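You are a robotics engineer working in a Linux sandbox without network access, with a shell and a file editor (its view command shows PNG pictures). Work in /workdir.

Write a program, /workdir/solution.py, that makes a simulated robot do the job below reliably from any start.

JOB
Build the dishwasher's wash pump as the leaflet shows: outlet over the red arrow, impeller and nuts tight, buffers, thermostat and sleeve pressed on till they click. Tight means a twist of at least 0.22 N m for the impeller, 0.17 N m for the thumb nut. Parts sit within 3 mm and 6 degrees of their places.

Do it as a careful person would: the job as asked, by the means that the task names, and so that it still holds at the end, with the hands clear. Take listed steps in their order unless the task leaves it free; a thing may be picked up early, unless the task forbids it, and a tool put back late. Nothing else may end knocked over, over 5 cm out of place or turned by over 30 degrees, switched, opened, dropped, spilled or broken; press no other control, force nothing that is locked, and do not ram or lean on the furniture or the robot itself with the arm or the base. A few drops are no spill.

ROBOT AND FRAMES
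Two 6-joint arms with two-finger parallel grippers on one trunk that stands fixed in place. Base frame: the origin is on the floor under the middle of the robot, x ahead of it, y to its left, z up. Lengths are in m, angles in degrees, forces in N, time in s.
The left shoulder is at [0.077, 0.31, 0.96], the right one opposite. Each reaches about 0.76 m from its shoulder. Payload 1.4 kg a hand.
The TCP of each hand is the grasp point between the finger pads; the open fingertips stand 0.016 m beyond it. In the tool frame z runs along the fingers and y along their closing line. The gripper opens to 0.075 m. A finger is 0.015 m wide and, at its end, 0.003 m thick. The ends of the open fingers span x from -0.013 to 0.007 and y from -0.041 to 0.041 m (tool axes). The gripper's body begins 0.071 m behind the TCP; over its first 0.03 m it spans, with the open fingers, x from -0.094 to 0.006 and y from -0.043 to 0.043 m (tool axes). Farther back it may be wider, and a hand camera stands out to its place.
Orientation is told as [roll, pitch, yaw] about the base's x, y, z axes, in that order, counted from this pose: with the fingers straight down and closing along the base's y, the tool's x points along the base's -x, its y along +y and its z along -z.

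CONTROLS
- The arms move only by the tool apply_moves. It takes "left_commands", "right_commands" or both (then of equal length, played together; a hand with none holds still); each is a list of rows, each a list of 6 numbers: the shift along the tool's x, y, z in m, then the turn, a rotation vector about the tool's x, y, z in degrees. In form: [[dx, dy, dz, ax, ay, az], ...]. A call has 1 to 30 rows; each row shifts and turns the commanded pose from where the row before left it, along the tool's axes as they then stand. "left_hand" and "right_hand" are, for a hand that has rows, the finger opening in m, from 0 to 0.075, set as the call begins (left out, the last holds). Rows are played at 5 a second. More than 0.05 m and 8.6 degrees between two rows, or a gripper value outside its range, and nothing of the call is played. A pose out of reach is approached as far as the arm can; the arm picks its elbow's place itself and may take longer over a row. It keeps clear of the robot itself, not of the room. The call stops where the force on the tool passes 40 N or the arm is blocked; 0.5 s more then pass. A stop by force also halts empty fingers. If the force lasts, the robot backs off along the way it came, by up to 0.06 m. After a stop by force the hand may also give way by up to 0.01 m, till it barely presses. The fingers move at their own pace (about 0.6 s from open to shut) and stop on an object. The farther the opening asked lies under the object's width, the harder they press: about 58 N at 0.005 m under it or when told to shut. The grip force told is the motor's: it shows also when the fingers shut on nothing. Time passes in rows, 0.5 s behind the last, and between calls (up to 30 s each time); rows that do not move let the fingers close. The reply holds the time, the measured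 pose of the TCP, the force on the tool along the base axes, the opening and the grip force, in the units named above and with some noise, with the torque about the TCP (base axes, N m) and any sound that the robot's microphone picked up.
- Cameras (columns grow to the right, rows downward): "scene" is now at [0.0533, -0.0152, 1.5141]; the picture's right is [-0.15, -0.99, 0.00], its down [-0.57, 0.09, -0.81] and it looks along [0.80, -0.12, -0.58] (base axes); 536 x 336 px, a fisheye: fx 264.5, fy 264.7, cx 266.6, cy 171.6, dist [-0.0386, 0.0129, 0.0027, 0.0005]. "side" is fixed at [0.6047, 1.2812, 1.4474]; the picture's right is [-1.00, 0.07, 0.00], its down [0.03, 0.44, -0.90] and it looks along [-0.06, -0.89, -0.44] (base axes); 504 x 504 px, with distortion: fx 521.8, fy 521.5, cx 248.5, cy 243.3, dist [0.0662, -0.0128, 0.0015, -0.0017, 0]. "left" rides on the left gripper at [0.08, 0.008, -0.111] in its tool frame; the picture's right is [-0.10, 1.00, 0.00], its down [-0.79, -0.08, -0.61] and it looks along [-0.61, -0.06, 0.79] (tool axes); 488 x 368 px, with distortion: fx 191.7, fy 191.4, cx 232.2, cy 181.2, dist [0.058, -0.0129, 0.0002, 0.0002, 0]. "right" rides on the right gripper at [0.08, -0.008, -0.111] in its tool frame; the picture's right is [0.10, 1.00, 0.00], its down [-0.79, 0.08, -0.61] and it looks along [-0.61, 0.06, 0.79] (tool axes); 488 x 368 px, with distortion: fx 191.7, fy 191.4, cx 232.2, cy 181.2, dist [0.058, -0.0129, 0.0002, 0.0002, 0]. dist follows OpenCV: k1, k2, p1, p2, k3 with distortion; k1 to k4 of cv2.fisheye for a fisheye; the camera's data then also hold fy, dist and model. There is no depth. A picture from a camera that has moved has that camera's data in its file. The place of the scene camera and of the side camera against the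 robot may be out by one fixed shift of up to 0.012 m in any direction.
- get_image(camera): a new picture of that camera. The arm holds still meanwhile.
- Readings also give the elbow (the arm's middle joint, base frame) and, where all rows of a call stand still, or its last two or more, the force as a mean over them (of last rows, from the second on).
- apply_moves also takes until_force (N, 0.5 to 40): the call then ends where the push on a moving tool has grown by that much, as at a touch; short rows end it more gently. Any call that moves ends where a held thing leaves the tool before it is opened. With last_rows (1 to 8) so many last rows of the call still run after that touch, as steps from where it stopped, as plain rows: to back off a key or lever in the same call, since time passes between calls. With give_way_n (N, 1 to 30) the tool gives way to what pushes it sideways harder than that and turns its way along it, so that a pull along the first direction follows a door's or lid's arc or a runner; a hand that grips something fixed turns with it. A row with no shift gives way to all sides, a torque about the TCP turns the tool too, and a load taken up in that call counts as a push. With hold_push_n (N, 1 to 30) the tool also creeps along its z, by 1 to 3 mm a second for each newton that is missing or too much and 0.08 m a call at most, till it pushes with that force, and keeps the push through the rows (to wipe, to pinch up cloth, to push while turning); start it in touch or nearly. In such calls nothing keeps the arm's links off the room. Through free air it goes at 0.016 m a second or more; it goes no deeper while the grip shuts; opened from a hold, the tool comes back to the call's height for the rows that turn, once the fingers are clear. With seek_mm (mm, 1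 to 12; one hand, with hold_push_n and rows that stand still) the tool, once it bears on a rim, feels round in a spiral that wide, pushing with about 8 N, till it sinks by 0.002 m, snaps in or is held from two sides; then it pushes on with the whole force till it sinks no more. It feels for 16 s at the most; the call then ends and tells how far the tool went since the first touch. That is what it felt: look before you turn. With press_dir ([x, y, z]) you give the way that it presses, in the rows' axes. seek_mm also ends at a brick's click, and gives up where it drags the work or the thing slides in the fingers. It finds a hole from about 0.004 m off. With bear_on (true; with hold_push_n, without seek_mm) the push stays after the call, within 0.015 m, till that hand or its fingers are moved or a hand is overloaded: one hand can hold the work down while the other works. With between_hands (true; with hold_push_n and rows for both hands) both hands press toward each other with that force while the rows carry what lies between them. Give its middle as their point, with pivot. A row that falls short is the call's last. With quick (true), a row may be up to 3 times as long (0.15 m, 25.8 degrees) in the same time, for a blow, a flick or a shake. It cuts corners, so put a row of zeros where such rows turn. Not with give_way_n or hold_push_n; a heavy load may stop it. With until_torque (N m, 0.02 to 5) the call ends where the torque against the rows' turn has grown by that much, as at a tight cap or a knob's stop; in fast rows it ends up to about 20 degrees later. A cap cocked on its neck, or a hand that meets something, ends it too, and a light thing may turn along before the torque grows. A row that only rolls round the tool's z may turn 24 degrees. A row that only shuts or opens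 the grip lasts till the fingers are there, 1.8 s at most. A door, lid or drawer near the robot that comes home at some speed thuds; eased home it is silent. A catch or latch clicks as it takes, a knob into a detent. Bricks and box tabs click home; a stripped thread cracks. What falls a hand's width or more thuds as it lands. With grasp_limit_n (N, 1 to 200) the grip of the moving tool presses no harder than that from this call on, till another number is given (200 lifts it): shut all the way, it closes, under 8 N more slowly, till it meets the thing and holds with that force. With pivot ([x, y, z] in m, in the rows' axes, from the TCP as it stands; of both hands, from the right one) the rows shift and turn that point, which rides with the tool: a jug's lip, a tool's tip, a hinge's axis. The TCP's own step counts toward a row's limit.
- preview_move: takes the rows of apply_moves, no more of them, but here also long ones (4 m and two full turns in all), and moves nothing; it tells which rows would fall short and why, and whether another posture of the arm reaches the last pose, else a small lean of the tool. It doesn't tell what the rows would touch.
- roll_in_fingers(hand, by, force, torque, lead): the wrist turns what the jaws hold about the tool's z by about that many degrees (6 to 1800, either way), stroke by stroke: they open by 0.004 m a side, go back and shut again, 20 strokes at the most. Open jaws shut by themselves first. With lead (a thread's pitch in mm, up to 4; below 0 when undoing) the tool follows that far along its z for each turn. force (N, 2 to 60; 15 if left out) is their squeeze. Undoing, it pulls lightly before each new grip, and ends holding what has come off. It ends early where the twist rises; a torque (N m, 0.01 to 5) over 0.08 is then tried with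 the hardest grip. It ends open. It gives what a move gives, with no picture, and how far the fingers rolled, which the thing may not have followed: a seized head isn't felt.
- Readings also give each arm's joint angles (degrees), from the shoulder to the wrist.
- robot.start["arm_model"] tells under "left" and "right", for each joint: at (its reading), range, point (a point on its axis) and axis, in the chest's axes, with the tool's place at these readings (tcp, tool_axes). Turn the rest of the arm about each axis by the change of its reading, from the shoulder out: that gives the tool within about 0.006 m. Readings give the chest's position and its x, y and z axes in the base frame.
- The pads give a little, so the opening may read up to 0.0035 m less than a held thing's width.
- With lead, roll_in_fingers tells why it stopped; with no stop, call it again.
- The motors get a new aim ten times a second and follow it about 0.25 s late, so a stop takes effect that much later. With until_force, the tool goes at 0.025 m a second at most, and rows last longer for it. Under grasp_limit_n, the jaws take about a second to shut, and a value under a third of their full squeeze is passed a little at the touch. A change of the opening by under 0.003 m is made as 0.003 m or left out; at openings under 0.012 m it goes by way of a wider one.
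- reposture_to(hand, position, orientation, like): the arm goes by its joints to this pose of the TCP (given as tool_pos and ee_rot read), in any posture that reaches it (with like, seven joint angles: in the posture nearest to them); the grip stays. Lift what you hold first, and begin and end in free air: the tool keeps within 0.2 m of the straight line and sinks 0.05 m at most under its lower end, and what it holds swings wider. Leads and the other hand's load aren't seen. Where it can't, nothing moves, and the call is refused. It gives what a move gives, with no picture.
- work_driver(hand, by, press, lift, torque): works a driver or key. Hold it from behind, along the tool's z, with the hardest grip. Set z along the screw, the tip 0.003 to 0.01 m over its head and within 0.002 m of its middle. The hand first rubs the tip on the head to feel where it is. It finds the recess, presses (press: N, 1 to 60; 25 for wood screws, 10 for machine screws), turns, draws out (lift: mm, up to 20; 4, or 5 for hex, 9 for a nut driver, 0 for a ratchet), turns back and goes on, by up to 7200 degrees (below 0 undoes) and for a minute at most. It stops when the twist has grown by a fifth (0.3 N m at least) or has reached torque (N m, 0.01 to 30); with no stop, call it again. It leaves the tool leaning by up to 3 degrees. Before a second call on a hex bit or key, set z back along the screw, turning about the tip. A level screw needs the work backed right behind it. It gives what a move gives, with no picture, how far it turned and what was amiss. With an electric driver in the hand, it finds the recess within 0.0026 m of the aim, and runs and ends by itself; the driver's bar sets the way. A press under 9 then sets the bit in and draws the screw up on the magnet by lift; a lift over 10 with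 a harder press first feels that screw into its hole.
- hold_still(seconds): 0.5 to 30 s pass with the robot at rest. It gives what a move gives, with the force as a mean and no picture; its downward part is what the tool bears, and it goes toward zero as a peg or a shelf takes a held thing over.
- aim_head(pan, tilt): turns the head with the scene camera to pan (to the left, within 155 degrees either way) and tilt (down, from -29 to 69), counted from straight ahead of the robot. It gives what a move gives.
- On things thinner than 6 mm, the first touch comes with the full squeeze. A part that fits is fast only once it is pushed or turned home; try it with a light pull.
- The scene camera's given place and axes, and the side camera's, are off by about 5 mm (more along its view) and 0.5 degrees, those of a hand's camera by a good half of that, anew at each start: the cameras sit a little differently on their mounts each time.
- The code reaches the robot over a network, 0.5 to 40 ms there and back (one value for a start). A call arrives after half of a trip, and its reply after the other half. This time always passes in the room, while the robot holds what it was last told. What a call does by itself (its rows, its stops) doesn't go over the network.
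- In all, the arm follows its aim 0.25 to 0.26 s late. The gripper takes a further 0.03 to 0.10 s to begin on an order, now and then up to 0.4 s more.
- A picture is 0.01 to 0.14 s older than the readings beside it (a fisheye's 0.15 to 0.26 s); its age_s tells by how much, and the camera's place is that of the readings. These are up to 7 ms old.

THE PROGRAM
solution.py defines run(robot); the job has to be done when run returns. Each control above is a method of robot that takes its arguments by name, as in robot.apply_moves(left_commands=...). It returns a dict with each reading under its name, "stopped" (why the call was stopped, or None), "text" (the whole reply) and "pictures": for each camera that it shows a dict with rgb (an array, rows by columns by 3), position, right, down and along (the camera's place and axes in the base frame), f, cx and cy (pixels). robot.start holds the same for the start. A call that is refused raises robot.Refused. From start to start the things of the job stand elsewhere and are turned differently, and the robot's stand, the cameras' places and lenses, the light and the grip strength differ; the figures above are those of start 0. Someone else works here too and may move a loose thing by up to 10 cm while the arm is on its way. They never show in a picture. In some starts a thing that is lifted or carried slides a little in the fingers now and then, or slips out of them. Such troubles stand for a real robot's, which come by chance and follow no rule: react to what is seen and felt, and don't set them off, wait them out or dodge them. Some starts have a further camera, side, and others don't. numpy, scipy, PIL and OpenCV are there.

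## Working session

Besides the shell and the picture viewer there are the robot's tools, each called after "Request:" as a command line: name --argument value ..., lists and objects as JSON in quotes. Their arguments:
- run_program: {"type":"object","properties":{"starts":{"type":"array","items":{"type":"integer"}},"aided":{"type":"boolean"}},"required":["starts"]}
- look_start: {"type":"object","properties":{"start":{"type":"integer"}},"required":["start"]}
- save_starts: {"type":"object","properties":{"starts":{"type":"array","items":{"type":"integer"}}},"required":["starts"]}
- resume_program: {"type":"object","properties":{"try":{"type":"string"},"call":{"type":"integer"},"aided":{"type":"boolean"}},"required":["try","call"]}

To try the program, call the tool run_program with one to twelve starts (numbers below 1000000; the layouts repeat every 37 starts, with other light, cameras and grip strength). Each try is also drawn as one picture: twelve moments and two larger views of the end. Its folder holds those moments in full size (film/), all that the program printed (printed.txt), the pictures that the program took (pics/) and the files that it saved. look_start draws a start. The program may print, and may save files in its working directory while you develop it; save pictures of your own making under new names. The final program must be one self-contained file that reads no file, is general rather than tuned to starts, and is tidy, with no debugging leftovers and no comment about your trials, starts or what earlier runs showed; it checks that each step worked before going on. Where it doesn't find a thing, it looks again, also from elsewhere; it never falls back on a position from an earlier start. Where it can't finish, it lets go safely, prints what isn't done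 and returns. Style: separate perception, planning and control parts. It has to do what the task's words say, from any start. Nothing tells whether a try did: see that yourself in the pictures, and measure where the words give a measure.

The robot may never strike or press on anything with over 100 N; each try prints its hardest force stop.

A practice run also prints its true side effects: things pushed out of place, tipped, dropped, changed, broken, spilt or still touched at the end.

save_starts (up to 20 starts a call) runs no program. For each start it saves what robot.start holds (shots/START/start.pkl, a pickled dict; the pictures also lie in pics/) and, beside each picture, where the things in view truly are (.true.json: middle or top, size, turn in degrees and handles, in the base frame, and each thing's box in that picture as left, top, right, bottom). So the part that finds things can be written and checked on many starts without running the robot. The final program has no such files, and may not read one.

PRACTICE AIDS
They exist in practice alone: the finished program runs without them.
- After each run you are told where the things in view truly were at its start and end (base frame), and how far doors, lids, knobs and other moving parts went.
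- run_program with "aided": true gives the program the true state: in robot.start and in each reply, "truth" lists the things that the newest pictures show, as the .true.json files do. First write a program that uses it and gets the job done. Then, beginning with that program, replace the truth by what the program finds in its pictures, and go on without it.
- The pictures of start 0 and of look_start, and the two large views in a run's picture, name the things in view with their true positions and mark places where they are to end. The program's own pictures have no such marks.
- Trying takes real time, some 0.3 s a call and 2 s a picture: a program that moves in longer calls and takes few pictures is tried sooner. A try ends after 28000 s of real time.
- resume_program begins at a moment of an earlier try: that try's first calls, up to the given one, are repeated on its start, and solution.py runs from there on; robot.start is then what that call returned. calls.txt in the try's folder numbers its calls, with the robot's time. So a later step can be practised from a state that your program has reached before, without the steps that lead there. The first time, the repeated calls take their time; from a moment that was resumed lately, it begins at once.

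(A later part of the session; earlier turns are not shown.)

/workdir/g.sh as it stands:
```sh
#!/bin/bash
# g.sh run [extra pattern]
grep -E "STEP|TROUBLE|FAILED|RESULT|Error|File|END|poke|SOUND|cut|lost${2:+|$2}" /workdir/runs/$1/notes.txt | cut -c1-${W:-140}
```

Request:
run_program --starts '[87,91,92,93,98,99,100,101,102,104,106,108]'

```text
start 87: the program ran to its end; ended at 1067 s after 561 calls; force stops 0; side effects: none; picture: runs/024_start87/film.png
truly, at the start (base frame, m): wash motor middle [0.52, 0.02, 0.804], turned -90.0 degrees; slinger ring middle [0.395, 0.4, 0.748], turned -90.0 degrees; seal plate middle [0.598, 0.365, 0.751], turned -90.0 degrees; seal seat middle [0.443, 0.475, 0.746], turned 98.0 degrees; spring seal middle [0.395, 0.298, 0.751], turned -90.0 degrees; housing gasket middle [0.608, 0.238, 0.754], turned -90.0 degrees; heater tube middle [0.473, 0.38, 0.758], turned -90.0 degrees; guide ring middle [0.488, 0.275, 0.754], turned -90.0 degrees; pump housing middle [0.598, -0.228, 0.781], turned -90.0 degrees; clamp ring middle [0.538, -0.355, 0.75], turned -90.0 degrees; motor capacitor middle [0.468, -0.182, 0.774], turned -90.0 degrees; impeller middle [0.408, 0.23, 0.752], turned -90.0 degrees; thumb nut middle [0.395, -0.2, 0.751], turned -90.0 degrees; thumb nut middle [0.495, -0.481, 0.747], turned 94.0 degrees; thumb nut middle [0.395, -0.32, 0.751], turned -90.0 degrees; thermostat middle [0.373, -0.382, 0.751], turned 74.0 degrees
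truly, at the end (base frame, m): wash motor middle [0.416, -0.002, 0.804], turned -81.0 degrees; slinger ring middle [0.395, 0.4, 0.749], turned -90.0 degrees; seal plate middle [0.598, 0.365, 0.751], turned -90.0 degrees; seal seat middle [0.443, 0.475, 0.746], turned 98.0 degrees; spring seal middle [0.395, 0.298, 0.751], turned -90.0 degrees; housing gasket middle [0.608, 0.238, 0.754], turned -90.0 degrees; heater tube middle [0.496, 0.359, 0.758], turned -89.0 degrees; guide ring middle [0.488, 0.275, 0.754], turned -90.0 degrees; pump housing middle [0.598, -0.228, 0.781], turned -90.0 degrees; clamp ring middle [0.538, -0.355, 0.75], turned -90.0 degrees; motor capacitor middle [0.468, -0.182, 0.774], turned -90.0 degrees; impeller middle [0.408, 0.23, 0.753], turned -90.0 degrees; thumb nut middle [0.395, -0.2, 0.751], turned -90.0 degrees; thumb nut middle [0.495, -0.481, 0.747], turned 94.0 degrees; thumb nut middle [0.395, -0.32, 0.751], turned -90.0 degrees; thermostat middle [0.375, -0.382, 0.751], turned -16.0 degrees
Stopped: 1 the buffer is not where it seemed to be

start 91: the program ran to its end; ended at 1955 s after 1675 calls; force stops 0; side effects: none; picture: runs/024_start91/film.png
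truly, at the start (base frame, m): wash motor middle [0.57, 0.07, 0.804], turned -90.0 degrees; slinger ring middle [0.499, 0.537, 0.745], turned -109.0 degrees; seal plate middle [0.648, 0.415, 0.751], turned -90.0 degrees; seal seat middle [0.445, 0.4, 0.75], turned -90.0 degrees; spring seal middle [0.445, 0.348, 0.751], turned -90.0 degrees; housing gasket middle [0.658, 0.288, 0.754], turned -90.0 degrees; heater tube middle [0.523, 0.43, 0.758], turned -90.0 degrees; guide ring middle [0.538, 0.325, 0.754], turned -90.0 degrees; pump housing middle [0.648, -0.178, 0.781], turned -90.0 degrees; clamp ring middle [0.588, -0.305, 0.75], turned -90.0 degrees; motor capacitor middle [0.518, -0.132, 0.774], turned -90.0 degrees; impeller middle [0.458, 0.28, 0.752], turned -90.0 degrees; thumb nut middle [0.445, -0.15, 0.751], turned -90.0 degrees; thumb nut middle [0.477, -0.411, 0.747], turned 118.0 degrees; thumb nut middle [0.429, -0.33, 0.751], turned -144.0 degrees; thermostat middle [0.421, -0.185, 0.751], turned -10.0 degrees
truly, at the end (base frame, m): wash motor middle [0.463, 0.033, 0.804], turned -82.0 degrees; slinger ring middle [0.464, 0.033, 0.797], turned 170.0 degrees; seal plate middle [0.459, 0.023, 0.809], turned 158.0 degrees; seal seat middle [0.463, 0.032, 0.813], turned -135.0 degrees; spring seal middle [0.463, 0.032, 0.826], turned -138.0 degrees; housing gasket middle [0.462, 0.032, 0.809], turned -166.0 degrees; heater tube middle [0.462, 0.032, 0.821], turned -70.0 degrees; guide ring middle [0.462, 0.032, 0.839], turned -131.0 degrees; pump housing middle [0.473, 0.026, 0.848], turned -82.0 degrees; clamp ring middle [0.463, 0.032, 0.869], turned -41.0 degrees; motor capacitor middle [0.491, 0.119, 0.779], turned -77.0 degrees; impeller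 middle [0.463, 0.033, 0.841], turned -102.0 degrees; thumb nut middle [0.443, -0.019, 0.866], turned -19.0 degrees; thumb nut middle [0.428, 0.077, 0.866], turned -139.0 degrees; thumb nut middle [0.519, 0.041, 0.866], turned -161.0 degrees; thermostat middle [0.429, 0.028, 0.874], turned 105.0 degrees
The pump is assembled.

start 92: the program ran to its end; ended at 1828 s after 1409 calls; force stops 0; side effects: none; picture: runs/024_start92/film.png
truly, at the start (base frame, m): wash motor middle [0.52, 0.07, 0.804], turned -90.0 degrees; slinger ring middle [0.384, 0.338, 0.748], turned 36.0 degrees; seal plate middle [0.598, 0.415, 0.751], turned -90.0 degrees; seal seat middle [0.395, 0.4, 0.75], turned -90.0 degrees; spring seal middle [0.349, 0.538, 0.747], turned -137.0 degrees; housing gasket middle [0.608, 0.288, 0.754], turned -90.0 degrees; heater tube middle [0.473, 0.43, 0.758], turned -90.0 degrees; guide ring middle [0.488, 0.325, 0.754], turned -90.0 degrees; pump housing middle [0.598, -0.178, 0.781], turned -90.0 degrees; clamp ring middle [0.538, -0.305, 0.75], turned -90.0 degrees; motor capacitor middle [0.468, -0.132, 0.774], turned -90.0 degrees; impeller middle [0.408, 0.28, 0.752], turned -90.0 degrees; thumb nut middle [0.395, -0.15, 0.751], turned -90.0 degrees; thumb nut middle [0.443, -0.188, 0.751], turned 145.0 degrees; thumb nut middle [0.338, -0.335, 0.747], turned 112.0 degrees; thermostat middle [0.335, -0.201, 0.747], turned 165.0 degrees
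truly, at the end (base frame, m): wash motor middle [0.454, 0.094, 0.804], turned -35.0 degrees; slinger ring middle [0.455, 0.094, 0.797], turned 37.0 degrees; seal plate middle [0.461, 0.102, 0.809], turned -35.0 degrees; seal seat middle [0.455, 0.094, 0.813], turned -99.0 degrees; spring seal middle [0.454, 0.094, 0.826], turned -174.0 degrees; housing gasket middle [0.454, 0.094, 0.809], turned -120.0 degrees; heater tube middle [0.455, 0.094, 0.821], turned -42.0 degrees; guide ring middle [0.455, 0.093, 0.839], turned -75.0 degrees; pump housing middle [0.466, 0.098, 0.848], turned -35.0 degrees; clamp ring middle [0.454, 0.095, 0.869], turned 7.0 degrees; motor capacitor middle [0.41, 0.174, 0.779], turned -18.0 degrees; impeller middle [0.454, 0.094, 0.841], turned -91.0 degrees; thumb nut middle [0.486, 0.141, 0.866], turned -112.0 degrees; thumb nut middle [0.478, 0.044, 0.866], turned -147.0 degrees; thumb nut middle [0.399, 0.099, 0.866], turned -117.0 degrees; inlet sleeve middle [0.454, 0.094, 0.879], turned -43.0 degrees
The pump is assembled.

start 93: the program ran to its end; ended at 340 s after 307 calls; force stops 0; side effects: none; picture: runs/024_start93/film.png
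truly, at the start (base frame, m): wash motor middle [0.57, -0.03, 0.804], turned -90.0 degrees; slinger ring middle [0.445, 0.35, 0.748], turned -90.0 degrees; seal plate middle [0.648, 0.315, 0.751], turned -90.0 degrees; seal seat middle [0.445, 0.3, 0.75], turned -90.0 degrees; spring seal middle [0.396, 0.43, 0.747], turned 102.0 degrees; housing gasket middle [0.658, 0.188, 0.754], turned -90.0 degrees; heater tube middle [0.523, 0.33, 0.758], turned -90.0 degrees; guide ring middle [0.538, 0.225, 0.754], turned -90.0 degrees; pump housing middle [0.648, -0.278, 0.781], turned -90.0 degrees; clamp ring middle [0.504, -0.526, 0.746], turned -169.0 degrees; motor capacitor middle [0.518, -0.232, 0.774], turned -90.0 degrees; impeller middle [0.458, 0.18, 0.752], turned -90.0 degrees; thumb nut middle [0.445, -0.25, 0.751], turned -90.0 degrees; thumb nut middle [0.426, -0.303, 0.751], turned 158.0 degrees; thumb nut middle [0.434, -0.349, 0.751], turned 93.0 degrees; thermostat middle [0.518, -0.29, 0.758], turned -90.0 degrees
truly, at the end (base frame, m): wash motor middle [0.462, -0.004, 0.804], turned -101.0 degrees; slinger ring middle [0.463, -0.004, 0.797], turned -160.0 degrees; seal plate middle [0.648, 0.315, 0.751], turned -90.0 degrees; seal seat middle [0.445, 0.3, 0.75], turned -90.0 degrees; spring seal middle [0.396, 0.43, 0.747], turned 102.0 degrees; housing gasket middle [0.658, 0.188, 0.754], turned -90.0 degrees; heater tube middle [0.523, 0.33, 0.758], turned -90.0 degrees; guide ring middle [0.538, 0.225, 0.754], turned -90.0 degrees; pump housing middle [0.648, -0.278, 0.781], turned -90.0 degrees; clamp ring middle [0.504, -0.526, 0.746], turned -169.0 degrees; motor capacitor middle [0.517, 0.068, 0.779], turned -74.0 degrees; impeller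 middle [0.458, 0.18, 0.753], turned -90.0 degrees; thumb nut middle [0.445, -0.25, 0.751], turned -90.0 degrees; thumb nut middle [0.426, -0.303, 0.751], turned 158.0 degrees; thumb nut middle [0.434, -0.349, 0.751], turned 93.0 degrees; thermostat middle [0.518, -0.29, 0.758], turned -90.0 degrees
Stopped: 4 a pose is out of reach

start 98: the program ran to its end; ended at 1962 s after 1582 calls; force stops 0; side effects: none; picture: runs/024_start98/film.png
truly, at the start (base frame, m): wash motor middle [0.52, 0.07, 0.804], turned -90.0 degrees; slinger ring middle [0.395, 0.45, 0.748], turned -90.0 degrees; seal plate middle [0.598, 0.415, 0.751], turned -90.0 degrees; seal seat middle [0.395, 0.4, 0.75], turned -90.0 degrees; spring seal middle [0.395, 0.348, 0.751], turned -90.0 degrees; housing gasket middle [0.608, 0.288, 0.754], turned -90.0 degrees; heater tube middle [0.473, 0.43, 0.758], turned -90.0 degrees; guide ring middle [0.488, 0.325, 0.754], turned -90.0 degrees; pump housing middle [0.598, -0.178, 0.781], turned -90.0 degrees; clamp ring middle [0.538, -0.305, 0.75], turned -90.0 degrees; motor capacitor middle [0.468, -0.132, 0.774], turned -90.0 degrees; impeller middle [0.408, 0.28, 0.752], turned -90.0 degrees; thumb nut middle [0.395, -0.15, 0.751], turned -90.0 degrees; thumb nut middle [0.517, -0.177, 0.751], turned -179.0 degrees; thumb nut middle [0.356, -0.421, 0.747], turned 53.0 degrees; thermostat middle [0.343, -0.239, 0.747], turned -93.0 degrees
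truly, at the end (base frame, m): wash motor middle [0.413, 0.032, 0.804], turned -82.0 degrees; slinger ring middle [0.414, 0.032, 0.797], turned -148.0 degrees; seal plate middle [0.41, 0.023, 0.809], turned 158.0 degrees; seal seat middle [0.413, 0.032, 0.813], turned -146.0 degrees; spring seal middle [0.413, 0.032, 0.826], turned -153.0 degrees; housing gasket middle [0.414, 0.033, 0.809], turned -169.0 degrees; heater tube middle [0.413, 0.031, 0.821], turned -74.0 degrees; guide ring middle [0.413, 0.032, 0.839], turned -139.0 degrees; pump housing middle [0.424, 0.026, 0.848], turned -82.0 degrees; clamp ring middle [0.414, 0.032, 0.869], turned -43.0 degrees; motor capacitor middle [0.441, 0.119, 0.779], turned -48.0 degrees; impeller middle [0.413, 0.032, 0.841], turned -133.0 degrees; thumb nut middle [0.469, 0.04, 0.866], turned 105.0 degrees; thumb nut middle [0.379, 0.076, 0.866], turned -107.0 degrees; thumb nut middle [0.392, -0.02, 0.866], turned 145.0 degrees; thermostat middle [0.38, 0.028, 0.874], turned 13.0 degrees
The pump is assembled.

start 99: the program ran to its end; ended at 1480 s after 1248 calls; force stops 0; side effects: none; picture: runs/024_start99/film.png
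truly, at the start (base frame, m): wash motor middle [0.52, 0.07, 0.804], turned -90.0 degrees; slinger ring middle [0.395, 0.45, 0.748], turned -90.0 degrees; seal plate middle [0.598, 0.415, 0.751], turned -90.0 degrees; seal seat middle [0.395, 0.4, 0.75], turned -90.0 degrees; spring seal middle [0.395, 0.348, 0.751], turned -90.0 degrees; housing gasket middle [0.608, 0.288, 0.754], turned -90.0 degrees; heater tube middle [0.473, 0.43, 0.758], turned -90.0 degrees; guide ring middle [0.488, 0.325, 0.754], turned -90.0 degrees; pump housing middle [0.598, -0.178, 0.781], turned -90.0 degrees; clamp ring middle [0.538, -0.305, 0.75], turned -90.0 degrees; motor capacitor middle [0.468, -0.132, 0.774], turned -90.0 degrees; impeller middle [0.408, 0.28, 0.752], turned -90.0 degrees; thumb nut middle [0.395, -0.15, 0.751], turned -90.0 degrees; thumb nut middle [0.368, -0.219, 0.751], turned -40.0 degrees; thumb nut middle [0.395, -0.27, 0.751], turned -90.0 degrees; thermostat middle [0.388, -0.31, 0.751], turned -65.0 degrees
truly, at the end (base frame, m): wash motor middle [0.412, 0.029, 0.804], turned -85.0 degrees; slinger ring middle [0.413, 0.03, 0.797], turned -157.0 degrees; seal plate middle [0.408, 0.02, 0.809], turned 155.0 degrees; seal seat middle [0.412, 0.029, 0.813], turned -151.0 degrees; spring seal middle [0.413, 0.029, 0.826], turned -154.0 degrees; housing gasket middle [0.411, 0.029, 0.809], turned -146.0 degrees; heater tube middle [0.413, 0.029, 0.821], turned -98.0 degrees; guide ring middle [0.413, 0.029, 0.839], turned -127.0 degrees; pump housing middle [0.423, 0.023, 0.848], turned -85.0 degrees; clamp ring middle [0.413, 0.03, 0.869], turned -52.0 degrees; motor capacitor middle [0.445, 0.115, 0.779], turned -74.0 degrees; impeller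 middle [0.412, 0.029, 0.841], turned -126.0 degrees; thumb nut middle [0.468, 0.035, 0.866], turned -11.0 degrees; thumb nut middle [0.38, 0.075, 0.866], turned 57.0 degrees; thumb nut middle [0.389, -0.022, 0.866], turned -28.0 degrees; thermostat middle [0.379, 0.027, 0.874], turned -116.0 degrees
The pump is assembled.

start 100: the program ran to its end; ended at 2587 s after 1059 calls; force stops 0; side effects: none; picture: runs/024_start100/film.png
truly, at the start (base frame, m): wash motor middle [0.47, -0.03, 0.804], turned -90.0 degrees; slinger ring middle [0.451, 0.438, 0.745], turned 82.0 degrees; seal plate middle [0.548, 0.315, 0.751], turned -90.0 degrees; seal seat middle [0.345, 0.3, 0.75], turned -90.0 degrees; spring seal middle [0.345, 0.248, 0.751], turned -90.0 degrees; housing gasket middle [0.558, 0.188, 0.754], turned -90.0 degrees; heater tube middle [0.423, 0.33, 0.758], turned -90.0 degrees; guide ring middle [0.438, 0.225, 0.754], turned -90.0 degrees; pump housing middle [0.548, -0.278, 0.781], turned -90.0 degrees; clamp ring middle [0.488, -0.405, 0.75], turned -90.0 degrees; motor capacitor middle [0.418, -0.232, 0.774], turned -90.0 degrees; impeller middle [0.358, 0.18, 0.752], turned -90.0 degrees; thumb nut middle [0.345, -0.25, 0.751], turned -90.0 degrees; thumb nut middle [0.333, -0.412, 0.751], turned -166.0 degrees; thumb nut middle [0.464, -0.509, 0.747], turned -22.0 degrees; thermostat middle [0.369, -0.288, 0.751], turned -42.0 degrees
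truly, at the end (base frame, m): wash motor middle [0.413, -0.046, 0.804], turned -32.0 degrees; slinger ring middle [0.412, -0.046, 0.797], turned 82.0 degrees; seal plate middle [0.418, -0.039, 0.809], turned -32.0 degrees; seal seat middle [0.413, -0.046, 0.813], turned -50.0 degrees; spring seal middle [0.412, -0.046, 0.826], turned -56.0 degrees; housing gasket middle [0.413, -0.046, 0.809], turned -87.0 degrees; heater tube middle [0.414, -0.046, 0.821], turned 6.0 degrees; guide ring middle [0.414, -0.045, 0.839], turned -73.0 degrees; pump housing middle [0.425, -0.041, 0.849], turned -32.0 degrees; clamp ring middle [0.488, -0.405, 0.75], turned -90.0 degrees; motor capacitor middle [0.365, 0.032, 0.779], turned 0.0 degrees; impeller middle [0.413, -0.046, 0.841], turned -52.0 degrees; thumb nut middle [0.443, 0.001, 0.865], turned -95.0 degrees; thumb nut middle [0.333, -0.412, 0.751], turned -166.0 degrees; thumb nut middle [0.464, -0.509, 0.747], turned -22.0 degrees; thermostat middle [0.367, -0.29, 0.751], turned -132.0 degrees
Stopped: 12 the motor is not in sight

start 101: the program ran to its end; ended at 1547 s after 1254 calls; force stops 0; side effects: none; picture: runs/024_start101/film.png
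truly, at the start (base frame, m): wash motor middle [0.52, 0.02, 0.804], turned -90.0 degrees; slinger ring middle [0.395, 0.4, 0.748], turned -90.0 degrees; seal plate middle [0.598, 0.365, 0.751], turned -90.0 degrees; seal seat middle [0.395, 0.35, 0.75], turned -90.0 degrees; spring seal middle [0.395, 0.298, 0.751], turned -90.0 degrees; housing gasket middle [0.608, 0.238, 0.754], turned -90.0 degrees; heater tube middle [0.473, 0.38, 0.758], turned -90.0 degrees; guide ring middle [0.488, 0.275, 0.754], turned -90.0 degrees; pump housing middle [0.598, -0.228, 0.781], turned -90.0 degrees; clamp ring middle [0.538, -0.355, 0.75], turned -90.0 degrees; motor capacitor middle [0.468, -0.182, 0.774], turned -90.0 degrees; impeller middle [0.408, 0.23, 0.752], turned -90.0 degrees; thumb nut middle [0.395, -0.2, 0.751], turned -90.0 degrees; thumb nut middle [0.464, -0.48, 0.747], turned -114.0 degrees; thumb nut middle [0.354, -0.414, 0.747], turned -139.0 degrees; thermostat middle [0.494, -0.239, 0.751], turned 175.0 degrees
truly, at the end (base frame, m): wash motor middle [0.414, 0.001, 0.804], turned -78.0 degrees; slinger ring middle [0.414, 0.0, 0.797], turned -144.0 degrees; seal plate middle [0.411, -0.009, 0.809], turned 162.0 degrees; seal seat middle [0.413, 0.001, 0.813], turned -145.0 degrees; spring seal middle [0.414, 0.001, 0.826], turned -126.0 degrees; housing gasket middle [0.414, 0.001, 0.809], turned 174.0 degrees; heater tube middle [0.414, -0.001, 0.821], turned -74.0 degrees; guide ring middle [0.414, -0.001, 0.839], turned -132.0 degrees; pump housing middle [0.425, -0.005, 0.848], turned -78.0 degrees; clamp ring middle [0.414, 0.002, 0.869], turned -58.0 degrees; motor capacitor middle [0.436, 0.089, 0.779], turned -59.0 degrees; impeller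 middle [0.414, 0.001, 0.841], turned -80.0 degrees; thumb nut middle [0.397, -0.053, 0.866], turned -60.0 degrees; thumb nut middle [0.377, 0.042, 0.866], turned -9.0 degrees; thumb nut middle [0.469, 0.012, 0.866], turned -62.0 degrees; thermostat middle [0.381, -0.006, 0.873], turned -78.0 degrees
The pump is assembled.

start 102: the program ran to its end; ended at 1536 s after 1260 calls; force stops 0; side effects: none; picture: runs/024_start102/film.png
truly, at the start (base frame, m): wash motor middle [0.52, 0.12, 0.804], turned -90.0 degrees; slinger ring middle [0.395, 0.5, 0.748], turned -90.0 degrees; seal plate middle [0.598, 0.465, 0.751], turned -90.0 degrees; seal seat middle [0.395, 0.45, 0.75], turned -90.0 degrees; spring seal middle [0.349, 0.58, 0.747], turned -93.0 degrees; housing gasket middle [0.608, 0.338, 0.754], turned -90.0 degrees; heater tube middle [0.473, 0.48, 0.758], turned -90.0 degrees; guide ring middle [0.488, 0.375, 0.754], turned -90.0 degrees; pump housing middle [0.598, -0.128, 0.781], turned -90.0 degrees; clamp ring middle [0.538, -0.255, 0.75], turned -90.0 degrees; motor capacitor middle [0.468, -0.082, 0.774], turned -90.0 degrees; impeller middle [0.408, 0.33, 0.752], turned -90.0 degrees; thumb nut middle [0.395, -0.1, 0.751], turned -90.0 degrees; thumb nut middle [0.395, -0.16, 0.751], turned -90.0 degrees; thumb nut middle [0.425, -0.347, 0.747], turned -87.0 degrees; thermostat middle [0.491, -0.143, 0.751], turned -115.0 degrees
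truly, at the end (base frame, m): wash motor middle [0.412, 0.071, 0.804], turned -91.0 degrees; slinger ring middle [0.412, 0.071, 0.797], turned -158.0 degrees; seal plate middle [0.408, 0.063, 0.809], turned 149.0 degrees; seal seat middle [0.413, 0.071, 0.813], turned 176.0 degrees; spring seal middle [0.412, 0.071, 0.826], turned -173.0 degrees; housing gasket middle [0.412, 0.071, 0.809], turned 172.0 degrees; heater tube middle [0.413, 0.071, 0.821], turned -96.0 degrees; guide ring middle [0.413, 0.071, 0.839], turned -139.0 degrees; pump housing middle [0.422, 0.063, 0.848], turned -91.0 degrees; clamp ring middle [0.412, 0.072, 0.869], turned -45.0 degrees; motor capacitor middle [0.453, 0.153, 0.779], turned -79.0 degrees; impeller middle [0.412, 0.071, 0.841], turned -146.0 degrees; thumb nut middle [0.468, 0.071, 0.866], turned 98.0 degrees; thumb nut middle [0.385, 0.12, 0.866], turned -45.0 degrees; thumb nut middle [0.384, 0.023, 0.866], turned -13.0 degrees; thermostat middle [0.379, 0.072, 0.874], turned -64.0 degrees
The pump is assembled.

start 104: the program ran to its end; ended at 1579 s after 1319 calls; force stops 0; side effects: none; picture: runs/024_start104/film.png
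truly, at the start (base frame, m): wash motor middle [0.52, 0.02, 0.804], turned -90.0 degrees; slinger ring middle [0.395, 0.4, 0.748], turned -90.0 degrees; seal plate middle [0.598, 0.365, 0.751], turned -90.0 degrees; seal seat middle [0.409, 0.288, 0.75], turned -176.0 degrees; spring seal middle [0.515, 0.484, 0.747], turned 51.0 degrees; housing gasket middle [0.608, 0.238, 0.754], turned -90.0 degrees; heater tube middle [0.473, 0.38, 0.758], turned -90.0 degrees; guide ring middle [0.488, 0.275, 0.754], turned -90.0 degrees; pump housing middle [0.598, -0.228, 0.781], turned -90.0 degrees; clamp ring middle [0.538, -0.355, 0.75], turned -90.0 degrees; motor capacitor middle [0.468, -0.182, 0.774], turned -90.0 degrees; impeller middle [0.408, 0.23, 0.752], turned -90.0 degrees; thumb nut middle [0.395, -0.2, 0.751], turned -90.0 degrees; thumb nut middle [0.446, -0.229, 0.751], turned -98.0 degrees; thumb nut middle [0.395, -0.32, 0.751], turned -90.0 degrees; thermostat middle [0.341, -0.311, 0.747], turned 53.0 degrees
truly, at the end (base frame, m): wash motor middle [0.413, -0.002, 0.804], turned -98.0 degrees; slinger ring middle [0.413, -0.003, 0.797], turned -160.0 degrees; seal plate middle [0.422, -0.004, 0.809], turned -98.0 degrees; seal seat middle [0.413, -0.003, 0.813], turned 161.0 degrees; spring seal middle [0.413, -0.003, 0.826], turned -13.0 degrees; housing gasket middle [0.411, -0.003, 0.809], turned -159.0 degrees; heater tube middle [0.412, -0.003, 0.821], turned -118.0 degrees; guide ring middle [0.412, -0.003, 0.839], turned -113.0 degrees; pump housing middle [0.421, -0.011, 0.848], turned -98.0 degrees; clamp ring middle [0.412, -0.002, 0.869], turned -51.0 degrees; motor capacitor middle [0.464, 0.073, 0.779], turned -69.0 degrees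; impeller middle [0.413, -0.002, 0.841], turned -124.0 degrees; thumb nut middle [0.468, -0.01, 0.866], turned 125.0 degrees; thumb nut middle [0.392, 0.049, 0.866], turned 73.0 degrees; thumb nut middle [0.378, -0.047, 0.866], turned 168.0 degrees; thermostat middle [0.379, 0.003, 0.874], turned -105.0 degrees
The pump is assembled.

start 106: the program ran to its end; ended at 1521 s after 1271 calls; force stops 0; side effects: none; picture: runs/024_start106/film.png
truly, at the start (base frame, m): wash motor middle [0.52, 0.02, 0.804], turned -90.0 degrees; slinger ring middle [0.395, 0.4, 0.748], turned -90.0 degrees; seal plate middle [0.598, 0.365, 0.751], turned -90.0 degrees; seal seat middle [0.395, 0.35, 0.75], turned -90.0 degrees; spring seal middle [0.395, 0.298, 0.751], turned -90.0 degrees; housing gasket middle [0.608, 0.238, 0.754], turned -90.0 degrees; heater tube middle [0.473, 0.38, 0.758], turned -90.0 degrees; guide ring middle [0.488, 0.275, 0.754], turned -90.0 degrees; pump housing middle [0.598, -0.228, 0.781], turned -90.0 degrees; clamp ring middle [0.538, -0.355, 0.75], turned -90.0 degrees; motor capacitor middle [0.468, -0.182, 0.774], turned -90.0 degrees; impeller middle [0.408, 0.23, 0.752], turned -90.0 degrees; thumb nut middle [0.395, -0.2, 0.751], turned -90.0 degrees; thumb nut middle [0.426, -0.251, 0.751], turned 135.0 degrees; thumb nut middle [0.488, -0.244, 0.751], turned -164.0 degrees; thermostat middle [0.392, -0.371, 0.751], turned 90.0 degrees
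truly, at the end (base frame, m): wash motor middle [0.415, -0.005, 0.804], turned -80.0 degrees; slinger ring middle [0.415, -0.004, 0.797], turned -162.0 degrees; seal plate middle [0.412, -0.015, 0.809], turned 160.0 degrees; seal seat middle [0.416, -0.005, 0.813], turned -106.0 degrees; spring seal middle [0.415, -0.005, 0.826], turned -124.0 degrees; housing gasket middle [0.415, -0.005, 0.809], turned -102.0 degrees; heater tube middle [0.416, -0.006, 0.821], turned -102.0 degrees; guide ring middle [0.416, -0.006, 0.839], turned -128.0 degrees; pump housing middle [0.427, -0.011, 0.848], turned -80.0 degrees; clamp ring middle [0.416, -0.006, 0.869], turned -56.0 degrees; motor capacitor middle [0.439, 0.083, 0.779], turned -61.0 degrees; impeller middle [0.415, -0.005, 0.841], turned -110.0 degrees; thumb nut middle [0.47, 0.005, 0.866], turned -115.0 degrees; thumb nut middle [0.379, 0.038, 0.866], turned -135.0 degrees; thumb nut middle [0.396, -0.057, 0.866], turned -121.0 degrees; thermostat middle [0.382, -0.011, 0.873], turned -125.0 degrees
The pump is assembled.

start 108: the program ran to its end; ended at 1790 s after 1432 calls; force stops 0; side effects: none; picture: runs/024_start108/film.png
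truly, at the start (base frame, m): wash motor middle [0.57, 0.07, 0.804], turned -90.0 degrees; slinger ring middle [0.474, 0.539, 0.745], turned 69.0 degrees; seal plate middle [0.648, 0.415, 0.751], turned -90.0 degrees; seal seat middle [0.445, 0.4, 0.75], turned -90.0 degrees; spring seal middle [0.425, 0.347, 0.751], turned 91.0 degrees; housing gasket middle [0.658, 0.288, 0.754], turned -90.0 degrees; heater tube middle [0.523, 0.43, 0.758], turned -90.0 degrees; guide ring middle [0.538, 0.325, 0.754], turned -90.0 degrees; pump housing middle [0.648, -0.178, 0.781], turned -90.0 degrees; clamp ring middle [0.588, -0.305, 0.75], turned -90.0 degrees; motor capacitor middle [0.518, -0.132, 0.774], turned -90.0 degrees; impeller middle [0.458, 0.28, 0.752], turned -90.0 degrees; thumb nut middle [0.445, -0.15, 0.751], turned -90.0 degrees; thumb nut middle [0.433, -0.207, 0.751], turned 91.0 degrees; thumb nut middle [0.439, -0.253, 0.751], turned 61.0 degrees; thermostat middle [0.537, -0.423, 0.747], turned -49.0 degrees
truly, at the end (base frame, m): wash motor middle [0.465, 0.034, 0.804], turned -83.0 degrees; slinger ring middle [0.464, 0.034, 0.797], turned -10.0 degrees; seal plate middle [0.461, 0.024, 0.809], turned 157.0 degrees; seal seat middle [0.465, 0.033, 0.813], turned -155.0 degrees; spring seal middle [0.465, 0.034, 0.826], turned 27.0 degrees; housing gasket middle [0.464, 0.033, 0.809], turned -135.0 degrees; heater tube middle [0.465, 0.032, 0.821], turned -99.0 degrees; guide ring middle [0.465, 0.032, 0.839], turned -136.0 degrees; pump housing middle [0.474, 0.027, 0.848], turned -83.0 degrees; clamp ring middle [0.464, 0.033, 0.869], turned -38.0 degrees; motor capacitor middle [0.494, 0.12, 0.779], turned -56.0 degrees; impeller middle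 [0.465, 0.034, 0.841], turned -110.0 degrees; thumb nut middle [0.443, -0.018, 0.866], turned -56.0 degrees; thumb nut middle [0.52, 0.04, 0.866], turned -1.0 degrees; thumb nut middle [0.431, 0.078, 0.866], turned 140.0 degrees; thermostat middle [0.43, 0.029, 0.874], turned 158.0 degrees
The pump is assembled.
```

```bash
cd /workdir; W=170 ./g.sh 024_start87 'plan|motor' | head -100
```

```text
   6    6.7 motor 0.64
  34   58.3 refit motor 0.36 0.55 [ 1.1  -0.19  0.03  0.02 -0.02 -0.38]
  57   93.2 motor at [516.91  20.88 740.39] -0.00
  60  100.9 look left {motor:0.56}
  62  102.1 look left {motor:0.57}
  64  105.0 at grip motor [-0.6   0.64 -0.44] [-0.18  0.45 -0.27] [ 3.3 -0.9  1. ]
  65  106.3 gripped motor 7.60 46.80
  78  121.8 look left {motor:0.53}
  78  121.8 motor at [470.64   8.62 740.01] 4.77
  80  124.6 look left {motor:0.59}
  82  125.8 look left {motor:0.54}
  87  130.9 at grip motor [0.6  0.17 0.41] [-0.44 -0.36  0.98] [ 1.2 -0.2 -0.5]
  88  132.4 gripped motor 7.60 48.80
 102  149.2 look left {motor:0.59}
 102  149.2 motor at [411.84  -1.92 740.01] 9.58
 102  149.2 motor now [411.84  -1.92 740.01]
 102  149.2 STEP 0 buffer 267.23 35.46
 102  149.2 plan buffer right 17.00 motor lean 8.00
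 106  155.7 lost buffer 0.24
 130  193.1 plan buffer right 16.87 motor lean 8.00
 147  227.6 look left {buffer:0.26 motor:-1.00}
 148  227.6 refit motor 0.37 0.46 [ 0.41 -0.36  0.03  0.02 -0.03 -0.  ]
 148  227.6 look right {buffer:0.25 motor:0.46}
 150  229.2 lost nut 0.22
 169  246.2 SOUND heard snap
 178  251.7 RESULT buffer merit 0.46 [0.17 0.43 1.  ] [1.13 0.58 0.  ] z 9.30 
 178  251.7 STEP 1 buffer 428.86 53.13
 198  277.7 plan buffer right 18.42 motor lean 15.00
 202  283.9 lost buffer 0.23
 213  304.0 plan buffer right 18.41 motor lean 15.00
 218  316.8 lost buffer 0.20
 249  358.9 plan buffer right 18.40 motor lean 15.00
 254  371.5 lost buffer 0.24
 285  412.4 plan buffer right 18.29 motor lean 15.00
 290  425.1 lost buffer 0.22
 304  449.1 plan buffer right 18.35 motor lean 15.00
 309  461.9 lost buffer 0.26
 320  478.7 TROUBLE the buffer is not where it seemed to be
 333  502.4 TROUBLE the buffer is not where it seemed to be
 347  533.6 TROUBLE the buffer is not where it seemed to be
 359  563.2 TROUBLE the buffer is not where it seemed to be
 370  587.2 plan buffer right 0.78 bench lean 45.13
 372  591.2 lost capacitor 0.22
 372  591.2 lost buffer 0.23
 383  620.0 TROUBLE the buffer is not where it seemed to be
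 399  661.0 TROUBLE the buffer is not where it seemed to be
 415  702.4 plan buffer right 2.06 bench lean 145.37
 420  718.9 lost nut 0.13
 420  718.9 lost buffer 0.24
 431  753.2 plan buffer right 1.98 bench lean 135.47
 461  815.3 plan buffer right 1.96 bench lean 55.00
 465  831.0 lost buffer 0.22
 466  831.0 lost buffer 0.21
 473  856.5 TROUBLE no hand can bring the buffer to its place
 481  873.3 lost guide ring 0.25
 481  873.3 plan buffer right 7.04 bench lean 90.59
 483  880.5 lost buffer 0.21
 492  903.9 TROUBLE the buffer is not where it seemed to be
 508  940.7 TROUBLE the buffer is not where it seemed to be
 519  967.0 TROUBLE the buffer is not where it seemed to be
 535 1006.7 plan buffer right 1.79 bench lean 55.56
 539 1022.5 lost buffer 0.21
 540 1022.5 lost nut 0.19
 544 1036.4 TROUBLE the buffer is not where it seemed to be
 557 1059.8 TROUBLE the buffer is not where it seemed to be
 557 1059.8 FAILED 1 the buffer is not where it seemed to be
  File "solution.py", line 3155, in run
  File "solution.py", line 3060, in carry_out
 561 1066.8 END 1615.57 245.22
```

```bash
cd /workdir; W=170 ./g.sh 024_start93 'plan|motor' | head -60; tail -60 runs/024_start93/notes.txt | cut -c1-170
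```

```text
   6    6.6 motor 0.57
  12   24.0 motor at [563.73 -28.06 740.  ] -0.00
  14   28.0 look right {motor:0.51}
  16   29.2 look right {motor:0.60}
  21   34.4 at grip motor [-0.03  0.68 -0.56] [-0.52  0.87 -0.28] [-3.9 -2.5  0. ]
  22   35.5 gripped motor 7.70 51.00
  35   51.4 look right {motor:0.65}
  35   51.4 motor at [516.7  -15.15 740.  ] -4.88
  37   53.7 look right {motor:0.56}
  39   55.0 look right {motor:0.58}
  44   60.6 at grip motor [0.59 1.12 0.79] [ 0.28 -0.95  1.05] [ 2.2  0.6 -0.1]
  45   61.8 gripped motor 7.70 50.80
  56   74.7 look right {motor:0.66}
  56   74.7 motor at [489.65  -7.07 740.  ] -7.84
  58   77.3 look right {motor:0.63}
  60   78.5 look right {motor:0.64}
  66   84.7 at grip motor [-1.34 -0.48  0.97] [ 0.89 -1.35 -0.41] [-5.3 -2.4  0.6]
  67   85.8 gripped motor 7.60 50.40
  78   99.0 look right {motor:0.68}
  78   99.0 motor at [456.72  -0.31 740.  ] -11.01
  78   99.0 motor now [456.72  -0.31 740.  ]
  78   99.0 STEP 0 buffer 187.02 19.22
  78   99.0 plan buffer right 15.16 motor lean 29.00
  91  116.3 look left {buffer:0.19 motor:0.47}
  92  116.3 look right {buffer:0.24 motor:0.57}
 116  137.5 SOUND heard snap
 125  143.1 RESULT buffer merit 0.52 [0.65 0.35 0.77] [0.89 5.62 0.13] z 9.07 
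 125  143.1 STEP 1 buffer 282.38 24.62
 125  143.1 plan buffer right 10.10 motor lean 42.00
 137  163.4 look left {buffer:0.48 motor:0.39}
 138  163.4 look right {buffer:0.19 motor:0.47}
 142  166.3 lost nut 0.21
 165  189.2 SOUND heard snap
 174  195.2 RESULT buffer merit 0.30 [ 0.68 -0.25  1.31] [1.26 1.74 0.02] z 9.61 
 174  195.2 STEP 2 capacitor 389.38 32.15
 174  195.2 plan capacitor right 15.62 motor lean 29.00
 185  213.5 look left {capacitor:0.32 motor:0.40}
 186  213.5 look right {capacitor:0.20 motor:0.54}
 217  237.0 RESULT capacitor merit 0.53 [1.28 0.83 1.46] [-2.8   3.29 -0.06] z 9.76 
 217  237.0 STEP 3 slinger 471.40 38.93
 217  237.0 plan slinger left 16.90 motor lean 15.00
 230  252.4 TROUBLE the slinger slipped out of the fingers
 241  271.9 plan slinger left 16.85 motor lean 15.00
 257  290.7 look left {slinger:0.45 motor:0.52}
 258  290.7 look right {slinger:0.57 motor:-1.00}
 295  326.4 RESULT slinger merit 0.43 [ 0.27 -0.57 -0.74] [ 0.6   0.66 -0.  ] z 51.26 
 295  326.4 STEP 4 seal plate 657.46 48.90
 295  326.4 plan seal plate left 13.41 motor lean 29.00
 295  326.4 TROUBLE a pose is out of reach
 296  328.4 TROUBLE a pose is out of reach
 297  329.4 TROUBLE a pose is out of reach
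 298  330.4 TROUBLE a pose is out of reach
 299  331.5 TROUBLE a pose is out of reach
 300  332.5 TROUBLE a pose is out of reach
 301  333.5 TROUBLE a pose is out of reach
 302  334.6 TROUBLE a pose is out of reach
 303  335.6 TROUBLE a pose is out of reach
 304  336.7 TROUBLE a pose is out of reach
 305  337.8 TROUBLE a pose is out of reach
 306  338.8 TROUBLE a pose is out of reach
 274  302.6 creep [-1.69  1.75 -5.  ] dq [ 0.    0.6   0.    0.28  0.   -0.29] miss [-0.06  0.55 -1.72  1.16  0.17 -0.2 ] [ 0.47 -0.13  2.77]
 274  302.6 steer 46.65 h 49.88 [-0.62  0.32] [ 2.28  3.34 -0.06] [-3.5  2.7 -0.9]
 275  303.6 creep [-0.62  0.32 -5.  ] dq [ 0.    0.    1.15 -0.82 -0.23 -0.64] miss [-0.05 -0.34 -0.45  0.35  0.18  0.22] [ 0.55 -0.62  4.87]
 275  303.6 steer 44.88 h 49.08 [-0.19  0.29] [ 2.27  3.32 -0.06] [ 3.7 -3.2  1.3]
 276  305.0 creep [-0.19  0.29 -5.  ] dq [ 0.    0.6   0.   -0.18  0.   -0.06] miss [-0.01 -0.41  0.72 -0.38 -0.02 -0.09] [-0.32  0.13  0.22]
 276  305.0 steer 44.08 h 44.77 [ 0.24 -0.08] [ 2.1   3.09 -0.05] [ 2.1 -0.1  1.5]
 277  305.9 creep [ 0.24 -0.08 -5.  ] dq [ 0.    0.85 -0.49  0.    0.   -0.04] miss [ 0.05 -0.24 -0.14  0.15 -0.12  0.01] [ 0.28 -0.22  2.54]
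 277  305.9 steer 39.77 h 42.49 [-0.42  0.32] [ 2.14  2.95 -0.05] [-4.7  3.2  0.7]
 278  306.9 creep [-0.42  0.32 -4.79] dq [ 0.    0.69 -0.23  0.    0.    0.08] miss [-0.04  0.14 -0.77  0.46 -0.   -0.02] [ 0.27 -0.74  2.04]
 278  306.9 steer 37.70 h 39.71 [-0.4   0.81] [ 1.98  2.74 -0.04] [-3.7  3.6 -0.3]
 278  306.9 THREADED slinger
 279  307.8 creep [-0.4   0.81 -5.  ] dq [ 0.    0.58  0.    0.   -0.43 -2.05] miss [-0.01  0.39 -0.78  0.35  0.03  0.06] [ 0.42 -0.36  0.15]
 279  307.8 steer 34.71 h 34.85 [-0.67  0.06] [ 1.74  2.31 -0.03] [ 2.1 -2.6  0.9]
 280  308.8 creep [-0.67  0.06 -5.  ] dq [ 0.    0.59  0.   -0.19  0.    0.51] miss [ 0.04 -0.61  1.89 -1.41  0.08 -0.18] [ 0.64  0.49 -3.07]
 280  308.8 steer 29.85 h 26.57 [-0.38 -0.91] [ 1.47  2.06 -0.03] [-1.7  1.3  0.9]
 281  309.7 creep [-0.38 -0.91 -5.  ] dq [ 0.    0.92 -0.64  0.    0.    1.18] miss [-0.09 -0.41  0.3  -0.01  0.26 -0.14] [-0.06  0.29  2.19]
 281  309.7 steer 21.57 h 23.93 [0.12 0.1 ] [ 1.35  1.99 -0.02] [ 5.  -3.8 -0.5]
 282  310.6 creep [ 0.12  0.1  -5.  ] dq [ 0.    0.84 -0.49  0.    0.   -0.11] miss [ 0.03 -0.11  0.15 -0.08 -0.03 -0.21] [0.22 0.26 0.26]
 282  310.6 steer 18.93 h 19.17 [-0.11 -0.2 ] [ 1.17  1.74 -0.02] [ 4.3 -2.6  0.7]
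 283  311.6 creep [-0.11 -0.2  -5.  ] dq [ 0.    0.59  0.   -0.34  0.    0.33] miss [-0.01 -0.34 -0.06  0.07  0.01  0.02] [ 0.56 -0.57  3.11]
 283  311.6 steer 14.17 h 17.27 [-0.65  0.48] [ 1.23  1.8  -0.02] [-3.2  4.2  1.4]
 284  312.5 creep [-0.65  0.48 -5.  ] dq [ 0.    0.59  0.   -0.16  0.    0.1 ] miss [-0.02 -0.66  0.15  0.04  0.04 -0.09] [ 0.67 -0.56  4.97]
 284  312.5 steer 12.27 h 17.05 [-0.51  0.43] [ 1.19  1.82 -0.02] [-0.4  1.8  0.9]
 285  313.9 wiggle 0 h 9.72 at [0.37 2.5 ] for [0.96 0.  ] pull 1.20 [-2.73  0.72  0.59]
 286  314.8 creep [-0.37 -2.5  -5.  ] dq [ 0.    0.56  0.   -0.71  0.    2.62] miss [ 0.08 -0.82 -1.38  1.62  0.32  0.04] [ 1.05  1.19 13.05]
 286  314.8 steer 4.72 h 17.30 [-0.99 -1.41] [-0.01  1.02 -0.  ] [-3.6  2.   1.1]
 287  316.1 wiggle 0 h 8.46 at [-0.5  0.3] for [0.96 0.  ] pull 1.20 [-0.07  1.05 -0.02]
 288  317.1 creep [ 0.5 -0.3 -5. ] dq [ 0.    0.57  0.   -0.47  0.    0.  ] miss [ 0.03 -0.77 -0.37  0.73  0.12  0.09] [0.44 0.26 8.27]
 288  317.1 steer 3.46 h 11.43 [-0.58 -0.15] [ 0.21  0.66 -0.  ] [-2.2  2.  -0.2]
 289  318.4 wiggle 0 h 2.95 at [-0.14  1.  ] for [0.96 0.  ] pull 1.20 [ 0.85 -0.55  0.55]
 289  318.4 down 2.95
 291  324.3 press 3.00 [ 0.02 -0.33  4.52] [-0.55 -0.5  -2.32] [ 0.09  0.12 -0.03]
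 292  325.3 eased [-1.3  1.   1.4]
 294  326.4 look left {slinger:0.41}
 295  326.4 look left {slinger:0.43}
 295  326.4 RESULT slinger merit 0.43 [ 0.27 -0.57 -0.74] [ 0.6   0.66 -0.  ] z 51.26 
 295  326.4 STEP 4 seal plate 657.46 48.90
 295  326.4 plan seal plate left 13.41 motor lean 29.00
 295  326.4 TROUBLE a pose is out of reach
 296  328.4 TROUBLE a pose is out of reach
 297  329.4 TROUBLE a pose is out of reach
 298  330.4 TROUBLE a pose is out of reach
 299  331.5 TROUBLE a pose is out of reach
 300  332.5 TROUBLE a pose is out of reach
 301  333.5 TROUBLE a pose is out of reach
 302  334.6 TROUBLE a pose is out of reach
 303  335.6 TROUBLE a pose is out of reach
 304  336.7 TROUBLE a pose is out of reach
 305  337.8 TROUBLE a pose is out of reach
 306  338.8 TROUBLE a pose is out of reach
 306  338.8 FAILED 4 a pose is out of reach
 306  338.8 Traceback (most recent call last):
  File "solution.py", line 3155, in run
    job.carry_out(left[0]);left.pop(0)
    ~~~~~~~~~~~~~^^^^^^^^^
  File "solution.py", line 3060, in carry_out
    raise Trouble(str(trouble or 'the %s does not get home' % step.part))
<run_path>.Trouble: a pose is out of reach

 307  340.2 END 677.64 53.26
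```

```bash
cd /workdir; W=170 ./g.sh 024_start100 | sed -n '1,200p' | tail -90
```

```text
  40   60.0 STEP 0 buffer 122.27 20.10
  82  101.2 SOUND heard snap
  91  106.7 RESULT buffer merit 0.43 [-0.56  1.11  0.46] [-0.2  -0.05 -0.  ] z 8.76 
  91  106.7 STEP 1 buffer 219.00 25.30
 130  154.0 SOUND heard snap
 139  159.6 RESULT buffer merit 0.60 [-0.12 -0.31  0.4 ] [7.63 0.39 0.26] z 8.70 
 139  159.6 STEP 2 capacitor 325.92 32.58
 180  200.7 RESULT capacitor merit 0.61 [-0.76 -0.59  1.63] [ 0.49 -0.33 -0.  ] z 9.93 
 180  200.7 STEP 3 slinger 394.87 38.73
 227  250.6 RESULT slinger merit 0.62 [-0.2  -0.13 -0.55] [ 0.1   0.87 -0.  ] z 51.45 
 227  250.6 STEP 4 seal plate 491.05 44.09
 276  301.9 RESULT seal plate merit 0.67 [-0.13 -0.15  0.83] [ 0.22 -0.11  0.02] z 62.83 
 276  301.9 STEP 5 seal seat 607.40 50.39
 288  314.6 TROUBLE the fingers do not get to the seal seat
 337  373.2 RESULT seal seat merit 0.51 [ 0.51 -0.15  0.64] [-0.41  0.5  -0.  ] z 67.14 
 337  373.2 STEP 6 spring seal 740.06 59.23
 386  420.6 RESULT spring seal merit 0.47 [ -0.79   0.2  -11.42] [9.52 7.12 0.44] z 67.08 
 386  420.6 TROUBLE no hand can bring the spring seal to its place
 468  561.1 RESULT spring seal merit 0.61 [-0.7   0.55  0.96] [-1.87 -2.89  0.  ] z 79.46 
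 468  561.1 STEP 7 impeller 1204.44 126.34
 536  653.8 RESULT impeller merit 0.70 [ 0.32 -0.03  0.66] [ 0.1  -0.28 -0.  ] z 93.16 
 536  653.8 STEP 8 gasket 1532.61 135.96
 572  687.1 RESULT gasket merit 0.61 [-0.18 -0.14  5.18] [ 1.75 -1.87  0.01] z 72.34 
 572  687.1 poke gasket right lean 16.31
 595  717.7 RESULT gasket merit 0.48 [0.53 0.32 5.64] [ 2.94 -3.39  0.02] z 72.79 
 595  717.7 poke gasket right lean 17.30
 625  745.5 RESULT gasket merit 0.54 [ 0.35 -0.25  3.21] [-1.82  2.06  0.01] z 70.35 
 625  745.5 poke gasket left lean 14.29
 650  777.7 RESULT gasket merit 0.53 [-0.17  0.28  3.24] [ 2.97  3.85 -0.08] z 70.39 
 650  777.7 poke gasket right lean 14.24
 683  816.4 RESULT gasket merit 0.58 [-0.2  -0.63  1.77] [-1.48  1.    0.01] z 68.92 
 683  816.4 STEP 9 heater tube 1955.35 157.96
 728  862.6 RESULT heater tube merit 0.58 [-0.74  0.1  -0.38] [-0.81 -0.44  0.  ] z 66.77 
 728  862.6 STEP 10 guide ring 2055.42 163.37
 774  912.6 RESULT guide ring merit 0.68 [0.21 0.06 0.02] [1.31 0.16 0.01] z 89.52 
 774  912.6 STEP 11 housing 2182.62 169.96
 818  959.9 RESULT housing merit 0.48 [-0.61 -0.26  1.14] [ 0.06 -0.26 -0.14] z 71.64 
 818  959.9 STEP 12 nut 2302.44 175.36
 907 1110.4 cut stopped in row 2 (right hand): the held thing left the tool; the commanded pose is now the measured one []
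 910 1113.2 TROUBLE the fingers did not close on the nut
 924 1219.7 TROUBLE the motor is not in sight
 937 1349.9 TROUBLE the motor is not in sight
 950 1480.3 TROUBLE the motor is not in sight
 963 1610.8 TROUBLE the motor is not in sight
 976 1741.0 TROUBLE the motor is not in sight
 989 1871.4 TROUBLE the motor is not in sight
1002 2001.8 TROUBLE the motor is not in sight
1015 2132.2 TROUBLE the motor is not in sight
1028 2262.5 TROUBLE the motor is not in sight
1041 2392.7 TROUBLE the motor is not in sight
1054 2523.1 TROUBLE the motor is not in sight
1054 2523.1 FAILED 12 the motor is not in sight
  File "solution.py", line 3155, in run
  File "solution.py", line 3060, in carry_out
  File "solution.py", line 3155, in run
  File "solution.py", line 3060, in carry_out
  File "solution.py", line 3160, in run
    try: job.withdraw(job.seat_for((left or STEPS)[0]))
  File "solution.py", line 3066, in withdraw
  File "solution.py", line 2958, in recover
  File "solution.py", line 2249, in find_motor
  File "solution.py", line 2243, in head_views
  File "solution.py", line 2108, in head_picture
  File "solution.py", line 3110, in call
    if s.clock>2600 or time.time()-s.t>6200: raise RuntimeError('time is up')
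RuntimeError: time is up
1059 2587.4 END 6249.04 2056.71
```

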